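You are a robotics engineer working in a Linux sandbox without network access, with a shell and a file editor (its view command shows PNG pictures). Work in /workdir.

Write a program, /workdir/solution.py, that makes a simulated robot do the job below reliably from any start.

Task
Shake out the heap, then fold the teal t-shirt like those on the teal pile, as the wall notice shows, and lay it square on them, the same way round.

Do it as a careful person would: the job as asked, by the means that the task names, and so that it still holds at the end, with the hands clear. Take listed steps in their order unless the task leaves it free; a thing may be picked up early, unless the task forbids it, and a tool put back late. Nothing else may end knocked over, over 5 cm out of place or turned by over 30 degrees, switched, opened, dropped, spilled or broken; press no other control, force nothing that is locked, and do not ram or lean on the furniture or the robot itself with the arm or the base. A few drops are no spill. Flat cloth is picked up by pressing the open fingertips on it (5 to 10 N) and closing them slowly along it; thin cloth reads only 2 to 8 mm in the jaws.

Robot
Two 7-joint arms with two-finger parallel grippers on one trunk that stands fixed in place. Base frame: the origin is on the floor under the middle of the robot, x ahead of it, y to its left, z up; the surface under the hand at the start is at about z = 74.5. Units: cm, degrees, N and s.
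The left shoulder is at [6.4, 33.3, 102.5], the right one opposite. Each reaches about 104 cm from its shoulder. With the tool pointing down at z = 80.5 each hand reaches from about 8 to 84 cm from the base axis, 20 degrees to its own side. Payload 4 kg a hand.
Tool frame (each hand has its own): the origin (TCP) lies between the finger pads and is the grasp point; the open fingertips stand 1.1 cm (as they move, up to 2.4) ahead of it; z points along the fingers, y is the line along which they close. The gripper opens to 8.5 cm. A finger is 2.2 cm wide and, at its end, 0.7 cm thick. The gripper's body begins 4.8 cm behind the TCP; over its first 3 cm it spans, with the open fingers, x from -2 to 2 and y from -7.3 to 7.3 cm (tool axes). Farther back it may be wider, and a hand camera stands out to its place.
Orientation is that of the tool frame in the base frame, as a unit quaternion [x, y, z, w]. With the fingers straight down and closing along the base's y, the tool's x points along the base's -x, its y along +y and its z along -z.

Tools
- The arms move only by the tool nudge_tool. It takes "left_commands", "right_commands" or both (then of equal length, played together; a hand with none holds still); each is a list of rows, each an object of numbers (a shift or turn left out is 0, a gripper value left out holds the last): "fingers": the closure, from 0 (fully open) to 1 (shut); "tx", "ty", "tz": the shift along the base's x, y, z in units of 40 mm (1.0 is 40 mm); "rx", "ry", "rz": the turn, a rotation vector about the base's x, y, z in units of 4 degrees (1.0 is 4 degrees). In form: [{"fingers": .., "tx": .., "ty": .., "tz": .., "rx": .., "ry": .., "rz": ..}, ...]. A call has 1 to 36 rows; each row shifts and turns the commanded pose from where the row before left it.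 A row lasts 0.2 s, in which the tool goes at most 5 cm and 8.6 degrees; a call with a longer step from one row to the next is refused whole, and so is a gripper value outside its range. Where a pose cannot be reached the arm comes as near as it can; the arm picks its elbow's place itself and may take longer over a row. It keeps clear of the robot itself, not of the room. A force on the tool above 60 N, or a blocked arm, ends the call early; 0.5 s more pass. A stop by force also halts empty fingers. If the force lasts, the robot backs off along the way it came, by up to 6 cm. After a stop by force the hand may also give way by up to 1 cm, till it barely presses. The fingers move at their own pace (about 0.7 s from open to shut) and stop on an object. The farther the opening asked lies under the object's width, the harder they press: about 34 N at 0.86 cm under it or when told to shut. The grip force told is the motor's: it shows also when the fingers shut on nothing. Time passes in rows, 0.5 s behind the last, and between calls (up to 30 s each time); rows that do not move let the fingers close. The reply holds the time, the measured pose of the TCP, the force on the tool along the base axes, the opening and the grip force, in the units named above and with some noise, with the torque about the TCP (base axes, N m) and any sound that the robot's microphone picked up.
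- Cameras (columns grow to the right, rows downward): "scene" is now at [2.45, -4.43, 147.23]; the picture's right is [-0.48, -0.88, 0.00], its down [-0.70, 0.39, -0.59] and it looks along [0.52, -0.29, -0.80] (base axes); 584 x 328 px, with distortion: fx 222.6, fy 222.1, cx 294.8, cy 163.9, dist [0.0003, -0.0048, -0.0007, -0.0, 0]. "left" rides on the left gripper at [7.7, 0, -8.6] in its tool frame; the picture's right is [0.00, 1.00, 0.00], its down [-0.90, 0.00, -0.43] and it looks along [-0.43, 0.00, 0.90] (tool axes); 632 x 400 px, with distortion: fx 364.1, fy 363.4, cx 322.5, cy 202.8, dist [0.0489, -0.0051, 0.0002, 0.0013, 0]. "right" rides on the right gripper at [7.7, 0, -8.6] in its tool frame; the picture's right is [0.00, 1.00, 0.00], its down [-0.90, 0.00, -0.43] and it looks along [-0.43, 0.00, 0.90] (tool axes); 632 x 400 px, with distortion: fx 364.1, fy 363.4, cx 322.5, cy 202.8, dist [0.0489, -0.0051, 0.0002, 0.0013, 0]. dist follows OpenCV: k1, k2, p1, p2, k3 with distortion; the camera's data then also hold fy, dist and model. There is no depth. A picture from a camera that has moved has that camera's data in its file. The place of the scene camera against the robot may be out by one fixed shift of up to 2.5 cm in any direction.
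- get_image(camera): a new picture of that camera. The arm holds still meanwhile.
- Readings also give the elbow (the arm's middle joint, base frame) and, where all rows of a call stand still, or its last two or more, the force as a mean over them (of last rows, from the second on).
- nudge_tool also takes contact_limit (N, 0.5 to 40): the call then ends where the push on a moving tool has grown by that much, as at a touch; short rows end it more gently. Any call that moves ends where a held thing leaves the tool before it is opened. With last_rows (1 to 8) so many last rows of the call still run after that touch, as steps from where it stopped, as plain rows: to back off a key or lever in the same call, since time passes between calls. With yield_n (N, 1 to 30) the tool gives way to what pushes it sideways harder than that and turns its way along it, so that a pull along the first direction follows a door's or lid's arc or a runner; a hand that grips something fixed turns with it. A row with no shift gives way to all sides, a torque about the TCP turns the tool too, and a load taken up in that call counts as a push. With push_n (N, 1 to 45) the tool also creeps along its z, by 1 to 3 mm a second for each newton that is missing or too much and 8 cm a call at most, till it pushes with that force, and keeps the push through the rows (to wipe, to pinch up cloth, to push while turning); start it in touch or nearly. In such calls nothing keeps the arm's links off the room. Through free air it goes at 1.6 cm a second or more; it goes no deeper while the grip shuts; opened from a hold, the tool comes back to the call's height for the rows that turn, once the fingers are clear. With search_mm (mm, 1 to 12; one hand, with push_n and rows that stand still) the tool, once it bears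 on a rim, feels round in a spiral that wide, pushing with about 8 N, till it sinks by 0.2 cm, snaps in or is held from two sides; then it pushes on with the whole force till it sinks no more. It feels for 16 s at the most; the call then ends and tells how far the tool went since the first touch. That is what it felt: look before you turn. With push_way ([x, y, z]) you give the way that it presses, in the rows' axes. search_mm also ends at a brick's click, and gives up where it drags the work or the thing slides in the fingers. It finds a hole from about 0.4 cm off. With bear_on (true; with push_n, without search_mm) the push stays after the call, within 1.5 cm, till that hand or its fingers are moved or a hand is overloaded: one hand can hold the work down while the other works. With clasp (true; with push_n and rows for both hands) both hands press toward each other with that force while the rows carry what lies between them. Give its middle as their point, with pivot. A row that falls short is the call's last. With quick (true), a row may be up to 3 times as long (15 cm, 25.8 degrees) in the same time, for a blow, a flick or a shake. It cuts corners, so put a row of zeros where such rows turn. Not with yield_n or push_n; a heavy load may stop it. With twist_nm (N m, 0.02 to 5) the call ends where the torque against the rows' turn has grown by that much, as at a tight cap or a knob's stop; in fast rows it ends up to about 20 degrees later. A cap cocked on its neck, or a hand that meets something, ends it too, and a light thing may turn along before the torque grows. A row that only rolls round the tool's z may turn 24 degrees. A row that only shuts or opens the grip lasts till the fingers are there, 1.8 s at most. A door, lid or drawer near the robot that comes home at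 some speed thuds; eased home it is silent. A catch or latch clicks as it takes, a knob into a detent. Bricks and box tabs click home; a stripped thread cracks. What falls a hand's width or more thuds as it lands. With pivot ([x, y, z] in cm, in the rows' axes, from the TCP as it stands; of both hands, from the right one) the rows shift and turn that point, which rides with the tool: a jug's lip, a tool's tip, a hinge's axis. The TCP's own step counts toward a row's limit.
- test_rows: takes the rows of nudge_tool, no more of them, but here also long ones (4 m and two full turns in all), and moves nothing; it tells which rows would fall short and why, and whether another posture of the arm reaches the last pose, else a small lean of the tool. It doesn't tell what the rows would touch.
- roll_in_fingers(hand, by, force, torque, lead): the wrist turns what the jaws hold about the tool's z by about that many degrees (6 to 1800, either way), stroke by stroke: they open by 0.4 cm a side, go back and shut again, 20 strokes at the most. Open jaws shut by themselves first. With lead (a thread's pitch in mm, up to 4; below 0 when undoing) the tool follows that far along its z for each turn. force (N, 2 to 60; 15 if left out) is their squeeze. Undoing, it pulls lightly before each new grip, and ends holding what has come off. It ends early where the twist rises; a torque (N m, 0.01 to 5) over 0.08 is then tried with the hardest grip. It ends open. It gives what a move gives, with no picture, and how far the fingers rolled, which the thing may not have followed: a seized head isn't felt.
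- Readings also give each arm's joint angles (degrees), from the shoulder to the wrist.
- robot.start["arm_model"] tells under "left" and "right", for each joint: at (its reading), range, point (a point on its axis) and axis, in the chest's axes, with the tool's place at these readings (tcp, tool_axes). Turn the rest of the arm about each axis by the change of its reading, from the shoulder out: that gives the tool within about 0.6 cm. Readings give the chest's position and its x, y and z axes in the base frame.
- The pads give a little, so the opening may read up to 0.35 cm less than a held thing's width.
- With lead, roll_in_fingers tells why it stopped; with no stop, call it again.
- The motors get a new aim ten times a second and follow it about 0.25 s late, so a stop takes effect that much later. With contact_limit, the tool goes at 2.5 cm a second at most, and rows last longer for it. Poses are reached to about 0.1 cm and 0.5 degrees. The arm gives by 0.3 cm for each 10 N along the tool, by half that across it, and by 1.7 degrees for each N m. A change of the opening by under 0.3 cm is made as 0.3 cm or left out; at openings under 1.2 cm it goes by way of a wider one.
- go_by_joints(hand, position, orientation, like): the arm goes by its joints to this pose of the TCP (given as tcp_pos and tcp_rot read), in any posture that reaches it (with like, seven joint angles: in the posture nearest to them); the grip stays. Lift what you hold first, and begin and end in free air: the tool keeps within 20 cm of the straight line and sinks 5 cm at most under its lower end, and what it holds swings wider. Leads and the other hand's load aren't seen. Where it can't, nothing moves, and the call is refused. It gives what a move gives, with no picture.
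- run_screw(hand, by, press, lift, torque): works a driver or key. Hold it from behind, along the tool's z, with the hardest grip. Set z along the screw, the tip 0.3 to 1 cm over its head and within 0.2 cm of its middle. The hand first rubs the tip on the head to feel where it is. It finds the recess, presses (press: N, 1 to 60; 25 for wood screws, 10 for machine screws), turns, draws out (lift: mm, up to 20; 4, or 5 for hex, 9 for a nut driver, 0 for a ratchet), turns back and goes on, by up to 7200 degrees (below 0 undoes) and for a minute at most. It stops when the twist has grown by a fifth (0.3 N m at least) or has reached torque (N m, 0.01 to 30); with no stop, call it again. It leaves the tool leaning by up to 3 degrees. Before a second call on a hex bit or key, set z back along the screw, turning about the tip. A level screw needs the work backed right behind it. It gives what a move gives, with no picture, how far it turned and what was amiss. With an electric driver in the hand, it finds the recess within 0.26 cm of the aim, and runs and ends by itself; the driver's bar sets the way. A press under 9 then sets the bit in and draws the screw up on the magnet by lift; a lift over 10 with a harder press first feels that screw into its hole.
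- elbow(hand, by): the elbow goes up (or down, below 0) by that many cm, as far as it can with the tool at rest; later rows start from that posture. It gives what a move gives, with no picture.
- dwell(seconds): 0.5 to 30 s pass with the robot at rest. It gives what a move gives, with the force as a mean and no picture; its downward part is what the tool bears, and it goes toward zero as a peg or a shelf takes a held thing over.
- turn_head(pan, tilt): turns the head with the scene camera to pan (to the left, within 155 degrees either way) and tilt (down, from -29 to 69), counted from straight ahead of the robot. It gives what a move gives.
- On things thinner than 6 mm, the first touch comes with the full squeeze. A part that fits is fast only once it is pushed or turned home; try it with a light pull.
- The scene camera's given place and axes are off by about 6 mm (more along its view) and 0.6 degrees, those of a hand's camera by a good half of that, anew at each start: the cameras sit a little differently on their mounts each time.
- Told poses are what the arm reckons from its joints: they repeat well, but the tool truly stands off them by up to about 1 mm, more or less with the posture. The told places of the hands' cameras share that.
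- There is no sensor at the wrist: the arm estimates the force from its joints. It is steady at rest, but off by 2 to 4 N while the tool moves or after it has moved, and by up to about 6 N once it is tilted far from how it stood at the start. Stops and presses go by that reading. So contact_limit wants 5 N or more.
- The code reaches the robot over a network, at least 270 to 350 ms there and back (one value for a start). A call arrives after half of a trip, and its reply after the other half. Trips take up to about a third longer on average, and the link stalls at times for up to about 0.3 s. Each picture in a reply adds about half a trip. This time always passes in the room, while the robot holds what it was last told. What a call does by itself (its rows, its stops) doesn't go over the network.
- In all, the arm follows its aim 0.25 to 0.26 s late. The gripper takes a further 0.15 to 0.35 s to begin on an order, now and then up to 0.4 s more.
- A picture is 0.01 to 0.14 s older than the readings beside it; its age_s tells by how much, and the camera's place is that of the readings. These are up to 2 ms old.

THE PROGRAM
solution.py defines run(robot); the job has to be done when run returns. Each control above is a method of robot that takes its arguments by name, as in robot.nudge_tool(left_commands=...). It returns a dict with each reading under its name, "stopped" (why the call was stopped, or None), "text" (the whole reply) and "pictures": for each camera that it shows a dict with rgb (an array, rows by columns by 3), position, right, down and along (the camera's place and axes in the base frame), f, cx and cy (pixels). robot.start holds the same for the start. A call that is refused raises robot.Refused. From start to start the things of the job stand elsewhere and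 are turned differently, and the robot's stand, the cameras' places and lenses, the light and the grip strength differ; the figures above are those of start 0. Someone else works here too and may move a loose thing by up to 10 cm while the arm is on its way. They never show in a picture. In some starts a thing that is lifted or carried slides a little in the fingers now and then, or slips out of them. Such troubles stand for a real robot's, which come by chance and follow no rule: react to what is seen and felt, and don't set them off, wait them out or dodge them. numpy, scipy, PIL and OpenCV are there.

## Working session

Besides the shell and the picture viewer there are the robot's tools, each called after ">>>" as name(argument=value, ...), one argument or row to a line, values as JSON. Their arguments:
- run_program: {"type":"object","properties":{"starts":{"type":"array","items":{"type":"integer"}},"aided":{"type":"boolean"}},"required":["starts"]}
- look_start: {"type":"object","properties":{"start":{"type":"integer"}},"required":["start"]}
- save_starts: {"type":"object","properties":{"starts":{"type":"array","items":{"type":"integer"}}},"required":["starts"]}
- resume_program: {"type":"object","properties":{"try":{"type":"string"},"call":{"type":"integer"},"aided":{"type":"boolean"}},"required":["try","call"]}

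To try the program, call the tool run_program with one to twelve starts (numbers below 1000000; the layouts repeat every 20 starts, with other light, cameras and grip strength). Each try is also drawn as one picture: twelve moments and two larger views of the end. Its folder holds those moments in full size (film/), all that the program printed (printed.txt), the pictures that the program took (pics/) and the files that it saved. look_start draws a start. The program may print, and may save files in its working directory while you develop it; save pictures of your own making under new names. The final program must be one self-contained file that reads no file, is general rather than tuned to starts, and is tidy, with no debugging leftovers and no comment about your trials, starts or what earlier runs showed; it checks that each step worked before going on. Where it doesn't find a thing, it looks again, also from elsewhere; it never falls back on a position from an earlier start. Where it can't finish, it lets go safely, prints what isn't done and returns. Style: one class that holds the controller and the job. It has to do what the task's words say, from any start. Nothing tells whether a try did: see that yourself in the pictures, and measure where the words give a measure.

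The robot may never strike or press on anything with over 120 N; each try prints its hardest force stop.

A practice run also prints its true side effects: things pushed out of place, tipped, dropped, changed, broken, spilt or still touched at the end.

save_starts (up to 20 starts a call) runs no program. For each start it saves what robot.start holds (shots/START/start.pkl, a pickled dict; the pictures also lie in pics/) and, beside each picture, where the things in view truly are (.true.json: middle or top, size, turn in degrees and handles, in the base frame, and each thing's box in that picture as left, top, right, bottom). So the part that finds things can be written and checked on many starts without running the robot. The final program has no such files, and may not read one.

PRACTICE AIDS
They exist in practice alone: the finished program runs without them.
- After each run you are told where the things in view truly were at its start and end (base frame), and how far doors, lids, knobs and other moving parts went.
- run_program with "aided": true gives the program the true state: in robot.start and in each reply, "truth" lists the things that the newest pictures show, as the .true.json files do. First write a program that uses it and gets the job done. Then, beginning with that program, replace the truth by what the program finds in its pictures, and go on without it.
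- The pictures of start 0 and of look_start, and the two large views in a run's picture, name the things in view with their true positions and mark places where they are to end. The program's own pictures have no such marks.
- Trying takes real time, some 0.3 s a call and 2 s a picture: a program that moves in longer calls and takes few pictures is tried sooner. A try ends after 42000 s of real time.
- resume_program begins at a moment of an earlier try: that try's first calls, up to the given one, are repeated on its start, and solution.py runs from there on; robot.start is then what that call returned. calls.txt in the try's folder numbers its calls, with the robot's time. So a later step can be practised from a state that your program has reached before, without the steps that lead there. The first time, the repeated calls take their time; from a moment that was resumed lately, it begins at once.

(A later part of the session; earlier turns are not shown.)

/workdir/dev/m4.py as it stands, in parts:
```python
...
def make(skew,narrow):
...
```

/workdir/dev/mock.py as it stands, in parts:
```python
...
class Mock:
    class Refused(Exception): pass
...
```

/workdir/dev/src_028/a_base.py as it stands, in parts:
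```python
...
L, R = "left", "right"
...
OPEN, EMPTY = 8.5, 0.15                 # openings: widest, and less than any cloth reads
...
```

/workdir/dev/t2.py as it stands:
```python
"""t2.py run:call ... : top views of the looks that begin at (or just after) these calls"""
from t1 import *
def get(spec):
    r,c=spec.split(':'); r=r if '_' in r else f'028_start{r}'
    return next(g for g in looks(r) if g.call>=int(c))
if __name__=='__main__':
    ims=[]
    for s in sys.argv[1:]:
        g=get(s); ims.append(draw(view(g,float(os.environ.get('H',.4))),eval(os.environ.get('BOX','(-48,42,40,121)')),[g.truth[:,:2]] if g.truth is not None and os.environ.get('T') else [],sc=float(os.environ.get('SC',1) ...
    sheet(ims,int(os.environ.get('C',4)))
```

View /workdir/dev/o.png

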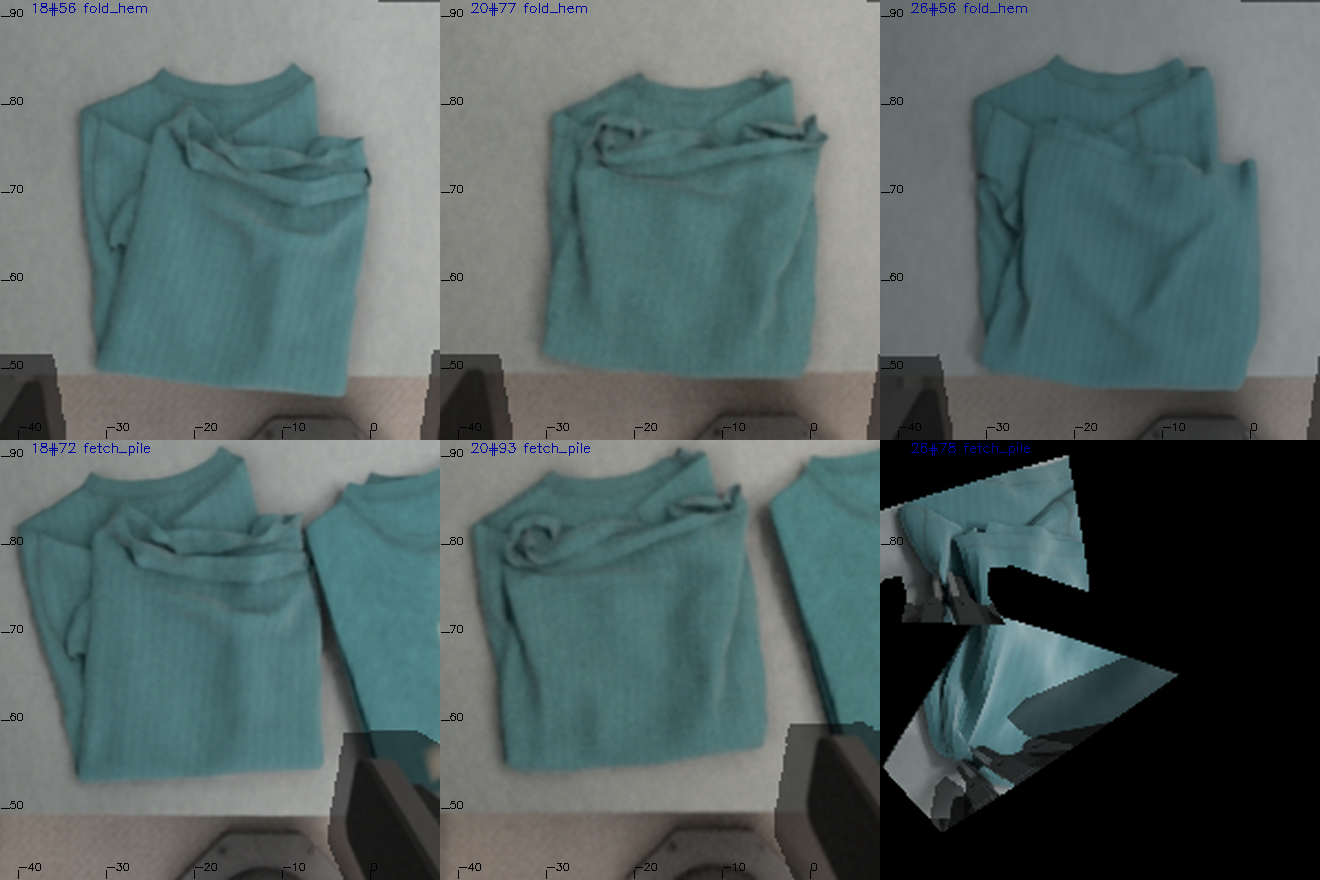

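```bash
cd /workdir/dev; cat m4.py; cat m5.py; ls /tmp/rs | wc -l; cat m0.py; cat fl2.py | head -40; ls /tmp/*.pkl | grep -v br
```

```text
"""random design over the flip's parameters"""
from fl3 import *
import json
k=int(sys.argv[1]); rng=np.random.default_rng(k); t0=time.time(); th=.2
def roll(a,z,at,R0):
    s=a-at; arc=np.pi*R0*.92; t=np.clip(s/arc,0,1)*np.pi; r=R0-z; e=np.maximum(s-arc,0)
    return np.where(s>0,at+r*np.sin(t)-e,a),np.where(s>0,R0-r*np.cos(t),z)
def make(skew,narrow):
    S=Sim(mu_t=.6,mu_c=.8,th=th,**CFG[k]); x=S.x; M=S.cl.M; W=S.r.w; S.cl.set_pile(300,0,0)
    def settle(X,T): S.put(X); S.cl.still=0; W.advance(T); return S.cl.X.astype(float)
    a,y,z=-M[:,0],M[:,1]+52,th*1.1-M[:,2]*th*.55
    a,z=roll(-a,z,11.2-narrow/2,2.3); X=settle(np.c_[-a,y,z],.7)
    a,z=roll(X[:,0],X[:,2],10.6-narrow/2,2.8); X=settle(np.c_[a,X[:,1],z],.9)
    y0=X[:,1]-52; y,z=roll(-y0,X[:,2],-32.9,X[:,2].max()+1.3); y=-y
    X=settle(np.c_[X[:,0]+skew*np.clip((29-y0)/29,0,1),y+30,z],1.2); m=M[:,1]>35; P=X[:,:2]-[(X[m,0].max()+X[m,0].min())/2,(X[:,1].max()+X[:,1].min())/2]
    settle(np.c_[x.place(F,P),X[:,2]],.4); return S
os.makedirs('/tmp/rs',exist_ok=True); n=0
while time.time()-t0<60*float(sys.argv[2]):
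    skew=float(rng.choice([0,1,2,3])); S=make(skew,.8)
    for _ in range(4):
        U=rng.uniform; n+=1
        p=dict(skew=skew,top=U(7.5,15),early=U(0,1),rr=U(55,95),roll=U(20,130),ang=U(25,65),Ry=U(22,26),end=U(5.3,8),Lx=U(-1.5,1.5),Ry2=U(-1.5,1.5),Lz=U(-2.5,2.5),gap=U(1,6),bite=U(1.5,3.2),Lb=U(1.3,2.6))
        T=p['top']; rs=np.array((.1,.27,.6,.82,1))*(1-p['early'])+p['early']*np.array((.2,.6,.9,1,1)); a=np.radians(p['ang'])
        j=flip(S,f'{k}_{n}',Lg=(p['Lb']*1.41*np.cos(a),p['Lb']*1.41*np.sin(a),p['ang'],5.2,22,10),Rg=(p['bite'],p['Ry'],0,5.5,14,27),roll=p['roll'],rr=p['rr'],rs=rs,prof=((.1,.6*T),(.27,.92*T),(.6,T),(.82,max(T,8)),(1,p['end'])),Lend=(p['Lx'],0),Rend=(0,p['Ry2']),gap=p['gap'],lean=(22,24),Lz=p['Lz'],w=27.8)
        def g():
            j(); pickle.dump((p,S.cl.X.copy(),S.cl.pile,S.ims),open(f'/tmp/rs/{k}_{n}.pkl','wb'))
        run(S,[g],f'x{k}',2,110)
from fl3 import *
import glob
S={k:setup(k) for k in (1,)}[1]; x=S.x; T=S.cl.T; M=S.cl.M
def metrics(X,pile,base=3.9):
    P=x.within(np.array(pile[:3],float),X[:,:2].astype(float)); (cx,cy),(w,h),an=cv2.minAreaRect(P.astype(np.float32))
    while an>45: an-=90; w,h=h,w
    tid,B,D=RD.raster(np.c_[(P[:,0]+30)*2,(30-P[:,1])*2],250-X[:,2],T,120,120); H=(250-D-base)[tid>=0]
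    Q=x.within([cx,cy,an],P); n=lambda a,b:Q[S.cl.near(a,b)]
    return dict(w=w,h=h,cx=cx,cy=cy,an=an,fill=len(H)/4/w/h,neck=n(0,64)[0],shear=n(0,64)[0]-n(0,0)[0],med=np.median(H),p95=np.percentile(H,95),mx=H.max())
rows=[]
for f in sorted(glob.glob('/tmp/rs/*.pkl')):
    p,X,pile,ims=pickle.load(open(f,'rb'))
    rows.append((os.path.basename(f)[:-4],p,metrics(X,pile)))
pickle.dump(rows,open('/tmp/rows.pkl','wb'))
K=list(rows[0][1]); A=np.array([[r[1][k] for k in K]+[int(r[0][0])] for r in rows]); K.append('cfg'); Z=(A-A.mean(0))/(A.max(0)-A.min(0))
print(len(rows),'      '+' '.join(f'{k:>6s}' for k in K))
for m in rows[0][2]:
    y=np.array([r[2][m] for r in rows]); c=np.linalg.lstsq(np.c_[Z,0*y+1],y,rcond=None)[0]; res=y-np.c_[Z,0*y+1]@c
    print(f'{m:6s}{c[-1]:6.2f} '+' '.join(f'{v:6.2f}' for v in c[:-1]),f' sd {y.std():.2f} res {res.std():.2f}')
300
from fl3 import *
k=int(sys.argv[1]); t=time.time(); th=.2
S=Sim(mu_t=.6,mu_c=.8,th=th,**CFG[k]); x=S.x; M=S.cl.M; W=S.r.w; S.cl.set_pile(300,0,0)
def roll(a,z,at,R0):
    s=a-at; arc=np.pi*R0*.92; t=np.clip(s/arc,0,1)*np.pi; r=R0-z; e=np.maximum(s-arc,0)
    return np.where(s>0,at+r*np.sin(t)-e,a),np.where(s>0,R0-r*np.cos(t),z)
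def settle(X,T):
    S.put(X); S.cl.still=0; W.advance(T); X=S.cl.X.astype(float); print(f'{time.time()-t:.0f}s',np.ptp(X[:,0]).round(1),X[:,2].max().round(1),HS.crossings(S.cl)[:2],S.cl.vmax,flush=True); return X
a,y,z=-M[:,0],M[:,1]+52,th*1.1-M[:,2]*th*.55
a,z=roll(-a,z,11.2,2.3); X=settle(np.c_[-a,y,z],.7)
a,z=roll(X[:,0],X[:,2],10.6,2.8); X=settle(np.c_[a,X[:,1],z],.9); S.save(f'ss{k}')
y,z=roll(-(X[:,1]-52),X[:,2],-33.5,X[:,2].max()+1.3); y=-y
X=settle(np.c_[X[:,0],y+30,z],1.2); P=X[:,:2]-(X[:,:2].max(0)+X[:,:2].min(0))/2
X=settle(np.c_[x.place(F,P),X[:,2]],.5); stats(S,F,'pk'); close(S,F,'pk',0); S.save(f'pp{k}')
RD.sheet(S.ims,6,f'o{k}.png')
"""flip studies, second version"""
from fl import *
F=np.array([-22.5,72.5,9])
def fold(a,z,at,R0):
    """fold the part with a>at back over, about a roll of radius R0"""
    s=a-at; arc=np.pi*R0*.8; th=np.clip(s/arc,0,1)*np.pi; r=R0-z
    return np.where(s>0,at+r*np.sin(th)-np.maximum(s-arc,0),a),np.where(s>0,R0-r*np.cos(th),z)
def build(h,Lb,mu_t=.6,mu_c=.8,th=.15,yf=31.2,**k):
    S=Sim(h=h,Lb=Lb,mu_t=mu_t,mu_c=mu_c,th=th,**k); x=S.x; M=S.cl.M; W=S.r.w
    a,y,z=-M[:,0],M[:,1].copy(),th*1.1-M[:,2]*th*.55
    a,z=fold(-a,z,13.3,.6); a=-a; a,z=fold(a,z,13.2,.9)
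    S.put(np.c_[a,y+52,z]); S.cl.still=0; W.advance(1.); X=S.cl.X.astype(float); print('strip',np.ptp(X[:,0]),X[:,2].max(),HS.crossings(S.cl)[:2])
    y,z=fold(-(X[:,1]-52),X[:,2],-yf,X[:,2].max()+.15); y=-y
    S.put(np.c_[x.place(F,np.c_[X[:,0],y-(y.max()+y.min())/2]),z]); S.cl.still=0; W.advance(1.5); print(HS.crossings(S.cl)[:2]); return S
def front(S,tag):
    X=S.cl.X.astype(float); P=S.x.within(F,X[:,:2]); p=S.cl.pile; S.cl.pile=(300,0,0)
    S.snap(tag,box=(-18,50,48,85),sc=3.4,X=np.c_[P[:,0],X[:,2]+52,P[:,1]+40]); S.cl.pile=p
if __name__=='__main__':
    k=int(sys.argv[1]); t=time.time(); S=build(1.25,(1.0,1.3)[k-1],dt=(5e-4,3.5e-4)[k-1]); stats(S,F,'pk'); close(S,F,'pk',0); S.save(f'pp{k}'); print(time.time()-t)
    x=S.x; f=S.f; L,R=x.L,x.R; P=x.within(F,S.cl.X[:,:2]); w=np.ptp(P[:,0]); size=np.array([w,np.ptp(P[:,1])]); pile=np.r_[x.place(F,[(w+28.6)/2+2.2,0]),F[2]]; S.cl.set_pile(*pile)
    W=S.r.w; st={}; V=np.r_[x.unit(F[2]+90),0]; paths={}
    for i,(hand,y) in enumerate(((L,4),(R,23))):
        p=x.stance(hand,x.place(F,[-w/2+2.35,y-size[1]/2]),F[2],5.5,scoop=18,pitch=25,firm=True); tips,ax=p[:3],x.attitude(p)
        h=W.h[i]; h.drop(); h.gap=h.aim=5.5; h.R=ax; h.p=tips-2.4*ax[:,2]-[0,0,.4]; h.aim=0; st[i]=tips+[0,0,1.5],ax
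    W.advance(1.2)
    for i,y in enumerate((4,23)):
        tips,ax=st[i]; end=np.r_[x.place(pile,[14.3-2.5,y-size[1]/2]),6.8]
        sh=np.interp(np.linspace(0,1,20),[0,.13,.3,.58,.76,1],[0,.1,.27,.6,.8,1]); z=np.interp(sh,[0,.1,.27,.6,.8,1],[tips[2],9,17,19,19,6.8])
        paths[i]=[(np.r_[(tips+s*(end-tips))[:2],zz],Rot.from_rotvec(V*np.radians((0,53)[i])*s).as_matrix()@ax) for s,zz in zip(sh,z)]
    for a in range(0,20,4): direct(S,{i:p[a:a+4] for i,p in paths.items()}); front(S,str(a))
    for h in W.h: h.aim=3
    W.advance(1.5); stats(S,pile,'027'); close(S,pile,'027'); print(time.time()-t)
    RD.sheet(S.ims[:2]+S.ims[-2:]+S.ims[2:-2],5,f'o{k}.png')
/tmp/cc1.pkl
/tmp/cc2.pkl
/tmp/lay10.pkl
/tmp/lay11.pkl
/tmp/lay20.pkl
/tmp/lay21.pkl
/tmp/pk1.pkl
/tmp/pk2.pkl
/tmp/pp1.pkl
/tmp/pp2.pkl
/tmp/rows.pkl
/tmp/ss1.pkl
/tmp/ss2.pkl
/tmp/st1.pkl
/tmp/st2.pkl
/tmp/tt1.pkl
/tmp/tt2.pkl
```

```bash
cd /workdir/dev; python3 - <<'E'
s=open('m4.py').read()
s=s.replace("/tmp/rs","/tmp/rs2").replace("default_rng(k)","default_rng(k+10)").replace("rng.choice([0,1,2,3])); S=make(skew,.8)","rng.choice([-1,0,1])); S=make(skew,.8)")
s=s.replace("top=U(7.5,15),early=U(0,1),rr=U(55,95),roll=U(20,130),ang=U(25,65),Ry=U(22,26),end=U(5.3,8),Lx=U(-1.5,1.5),Ry2=U(-1.5,1.5),Lz=U(-2.5,2.5),gap=U(1,6),bite=U(1.5,3.2),Lb=U(1.3,2.6)","top=U(9,12),early=U(.3,1),rr=U(65,90),roll=U(40,100),ang=45,Ry=(24,31.5)[n%2]+U(-.5,.5),end=6,Lx=0,Ry2=0,Lz=0,gap=3,bite=U(1.8,2.6),Lb=U(1.4,2)")
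open('m6.py','w').write(s)
E
export OMP_NUM_THREADS=1 OPENBLAS_NUM_THREADS=1; for k in 1 2; do nohup python3 m6.py $k 12 > /tmp/m6_$k.txt 2>&1 & done; sleep 1; echo started
```

```text
started
```

```bash
cd /workdir/dev; BOX="(-34,6,46,66)" SC=3.6 C=3 H=.8 T=1 python3 t2.py 18:47 20:68 26:47 17:47 22:46 33:64; grep -h -B1 -A8 "== hang_and" ../runs/028_start19/log.txt | cut -c1-200 | head -40; grep -E "went wrong|Not done" ../runs/028_start*/log.txt | cut -c9-170
```

```text
   fit find_pile [49.1 75.6  4.6] 0.9
== hang_and_shake
#9[20.4|66] look<find_heap(13) R[-10.1  69.   51. ] F[ 1 -2  0] g8.53 q-24,22,-46,46,35,103,-51
#10 pic right
#11[23.1] joints right like[-10.  17. -18.  46.  18. 103. -51.] q[-14.  18. -25.  47.  25. 100. -46.] None
#12[24.4|80] look<find_heap(1) R[-12.1  67.3  51. ] F[ 0 -2  0] g8.53
#13 pic right
   grips [('r', [-1.8, 67.7], [0.0, 0.0, 145.0])]
#14[28.7|143] pinch<hang_and_shake(14) R[-1.8 67.8 -0.3] F[ 1 -2  8] g6.08 q-33,45,-23,104,28,36,2
#15[31.9|449] pinch<hang_and_shake(6) R[-1.6 67.7  1.4] F[ 0 -2  0] g0.52
--
   fit find_pile [49.1 75.6  4.7] 0.89
== hang_and_shake
#36[97.1|3413] look<find_heap(13) R[-10.1  68.9  51. ] F[ 1 -1  1] g8.48 q-23,21,-43,46,33,103,-50
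#37 pic right
#38[99.6] joints right like[-11.  17. -18.  46.  18. 103. -50.] q[-14.  18. -24.  47.  24. 100. -45.] None
#39[101.3|3429] look<find_heap(3) R[-3.6 60.3 51. ] F[ 0 -1  0] g8.48
#40 pic right
   grips [('r', [29.3, 57.0], [0.0, 0.0, 155.0])]
#41[106.0|3487] pinch<hang_and_shake(16) R[29.3 57.  -0.5] F[ 0 -2  3] g6.01 q-64,33,1,132,-2,15,86
#42[107.1|3542] bear<pinch(1) R[29.3 57.1 -0.5] F[ 0 -2 12] g6.12
028_start16/log.txt:A step went wrong (fold sides: the shirt does not come to lie flat).
028_start16/log.txt:A step went wrong (lay by a side: no sleeve lies free beside the corner that is held).
028_start16/log.txt:Not done: the shirt does not lie neatly folded on the pile.
028_start17/log.txt:A step went wrong (fold hem: the sides are not folded in neatly).
028_start17/log.txt:A step went wrong (lay by a side: no sleeve lies free beside the corner that is held).
028_start17/log.txt:Not done: the shirt does not lie neatly folded on the pile.
028_start19/log.txt:A step went wrong (lay by a side: the fingers did not get hold of the cloth).
028_start19/log.txt:A step went wrong (fold sides: the shirt does not lie open).
028_start19/log.txt:Not done: the shirt does not lie neatly folded on the pile.
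028_start21/log.txt:A step went wrong (fold sides: the shirt does not lie open).
028_start21/log.txt:A step went wrong (fold sides: the shirt does not lie open).
028_start21/log.txt:Not done: the shirt does not lie neatly folded on the pile.
028_start22/log.txt:A step went wrong (fold hem: the sides are not folded in neatly).
028_start22/log.txt:A step went wrong (lay by a side: no sleeve lies free beside the corner that is held).
028_start22/log.txt:Not done: the shirt does not lie neatly folded on the pile.
028_start23/log.txt:A step went wrong (fold sides: the shirt does not come to lie flat).
028_start23/log.txt:A step went wrong (spread by the ends: the shirt was not held by an end).
028_start23/log.txt:Not done: the shirt does not lie neatly folded on the pile.
028_start28/log.txt:A step went wrong (fold sides: the shirt does not come to lie flat).
028_start28/log.txt:A step went wrong (lay by a side: no sleeve lies free beside the corner that is held).
028_start28/log.txt:Not done: the shirt does not lie neatly folded on the pile.
028_start32/log.txt:A step went wrong (fold sides: the shirt does not lie open).
028_start32/log.txt:A step went wrong (spread by the ends: the shirt was not held by an end).
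028_start32/log.txt:Not done: the shirt does not lie neatly folded on the pile.
028_start33/log.txt:A step went wrong (fold sides: the shirt does not come to lie flat).
```

View /workdir/dev/o.png

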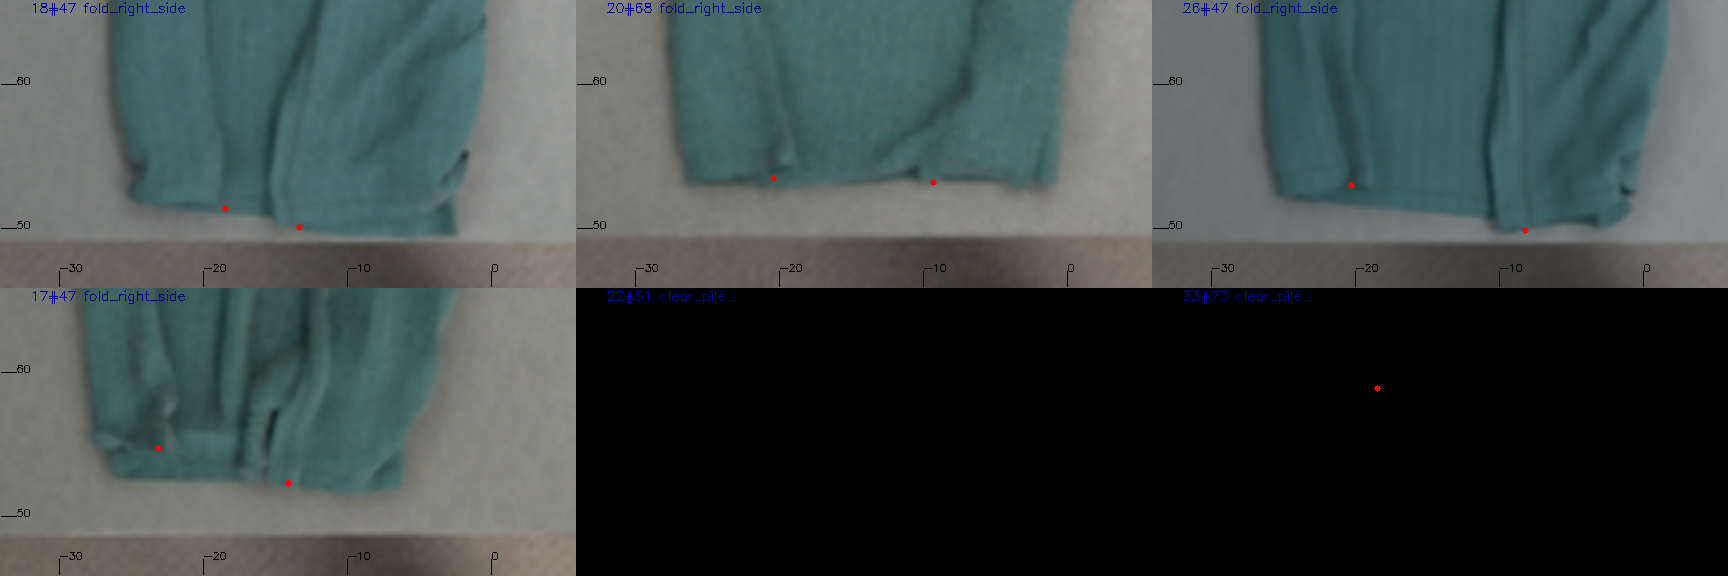

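```bash
cd /workdir/dev; sed -n '/== lay_by_a_side/,/== clear_pile/p' ../runs/028_start19/log.txt | head -24 | cut -c1-220; grep -h -A2 "fit find_side" ../runs/028_start{16,17,19,21,22,23,28,32,33}/log.txt | grep -E "fit|side " | awk '{printf "%s ", ($1=="fit"? $NF : "["$2" "$4"]\n")}' | tr '\n' ';' | cut -c1-1500; BOX="(-46,40,44,110)" SC=1.2 C=3 T=1 python3 t2.py 19:22 19:40 33:22
```

```text
== lay_by_a_side
#22[60.5|2015] look<lay_by_a_side(22) L[-34.   59.3  19.2] F[-2  1 -1] g0.41 q42,43,3,74,-6,21,4 R[28.8 69.  20.4] F[ 0 -2  0] g0.41 q-66,10,-1,113,-13,43,26
#23[65.5|2287] look<lay_by_a_side(21) L[-34.  49.   4.] F[-1  0  0] g0.41 q42,50,5,78,-7,32,6 R[-2.  71.9 51. ] F[-1 -1  0] g8.53 q-24,13,-16,53,15,95,-33
#24 pic right shirt [[-35.6, 45.3, 5.0], [-9.5, 73.3, 0.4], [31.0, 54.9, 0.1], [-17.8, 84.4, 0.5]] neck [17.3 73.4  0.2] open 0.43 top 7.3
   fit lay_by_a_side [-22.9  23.5 -37.7] 0.83
   fit lay_by_a_side [39.5 58.8 76.2] 0.31
   grips [('r', [-13.3, 83.4], [4.0, 9.0, 67.0])]
#25[69.8|2519] pinch<lay_by_a_side(14) R[-13.3  84.2  -0. ] F[-1 -2  8] g5.60 q-14,58,-7,66,19,52,-68
#26[72.0|2631] pinch<lay_by_a_side(6) R[-12.8  84.    1.3] F[ 0 -2  0] g0.92 q-15,57,-7,66,18,53,-67
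   ! stopped in row 6 (right hand): the held thing left the tool; the commanded pose is now the measured one
#27[73.0|2688] pinch<lay_by_a_side(1) R[-12.9  84.1   1.9] F[0 0 0] g0.13
#28[75.3|2808] pinch<lay_by_a_side(7) R[-13.1  84.2  -0.4] F[ 1 -3  6] g7.08
#29[77.3|2922] pinch<lay_by_a_side(6) R[-12.8  84.1   1. ] F[ 0 -2 -2] g2.00
#30[80.0|3092] pinch<lay_by_a_side(7) R[-13.   84.1  -1. ] F[ 0 -2  6] g8.55
#31[82.1|3218] pinch<lay_by_a_side(6) R[-12.8  84.2   0.5] F[ 1 -2  0] g3.04
== let_go
#32[86.7|3378] let_go<attempt(11) L[-28.   38.1  16. ] F[0 0 0] g4.52 q45,30,2,90,-3,44,9 R[-12.8  84.2  12. ] F[ 0 -2  0] g4.48 q-15,50,-8,60,16,66,-64
A step went wrong (lay by a side: the fingers did not get hold of the cloth).
== clear_pile
== lay_by_a_side
#53[144.7|5766] look<lay_by_a_side(22) L[-34.1  62.4  23.4] F[-2  2 -2] g0.48 q45,42,8,73,-16,17,12 R[24.6 72.4 24.5] F[-1 -1 -1] g0.69 q-80,8,-21,111,-13,41,22
#54[150.7|6096] look<lay_by_a_side(22) L[-34.   48.9   3.9] F[ 0  1 -1] g0.48 q45,50,9,78,-13,32,10 R[-1.9 72.  51. ] F[ 0 -2  0] g8.53 q-35,15,-35,52,22,97,-36
#55 pic right shirt [[-33.7, 45.8, 3.9], [-8.2, 75.8, 0.2], [26.4, 53.5, 0.1], [-17.9, 83.8, 0.1]] neck [17.  72.   0.2] open 0.38 top 6.7
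   fit lay_by_a_side [-23.2  22.4 -38. ] 0.9
0.91 0.73 [-1 True]; 0.99 0.66 [1 True]; 0.81 0.77 [-1 True]; 0.63 0.61 [1 False]; 0.95 0.76 [-1 False]; 0.97 0.75 [-1 True]; 0.92 0.55 [-1 False]; 0.97 0.76 [-1 True]; 0.89 0.67 [1 True]; 0.96 0.69 [-1 True]; 0.96 0.37 0.98 0.77 [-1 True]; 0.98 0.43 0.65 0.27 0.92 0.83 [-1 True]; 0.99 0.66 [1 True]; 0.93 0.78 [-1 False]; 0.99 0.72 [-1 True]; 0.99 0.78 [-1 True]; 0.65 0.5 [1 False]; 0.86 0.51 [-1 False]; 0.68 0.71 [-1 False]; 0.96 0.87 [-1 False]; 0.98 0.73 [-1 True]; 0.88 0.59 [-1 False]; 0.97 0.69 [-1 False]; 0.92 0.65 [-1 True]; 0.63 0.72 [1 False]; 0.96 0.86 [-1 True]; 0.94 0.94 [1 True]; 0.98 0.71 [-1 True]; 0.91 0.34 0.84 0.77 [-1 False]; 0.77 0.72 [-1 False]; 0.6 0.66 [-1 False]; 0.9 0.57 [-1 False]; 0.83 0.51 [-1 False]; 0.72 0.71 [-1 False]; 0.98 0.65 [-1 False]; 
```

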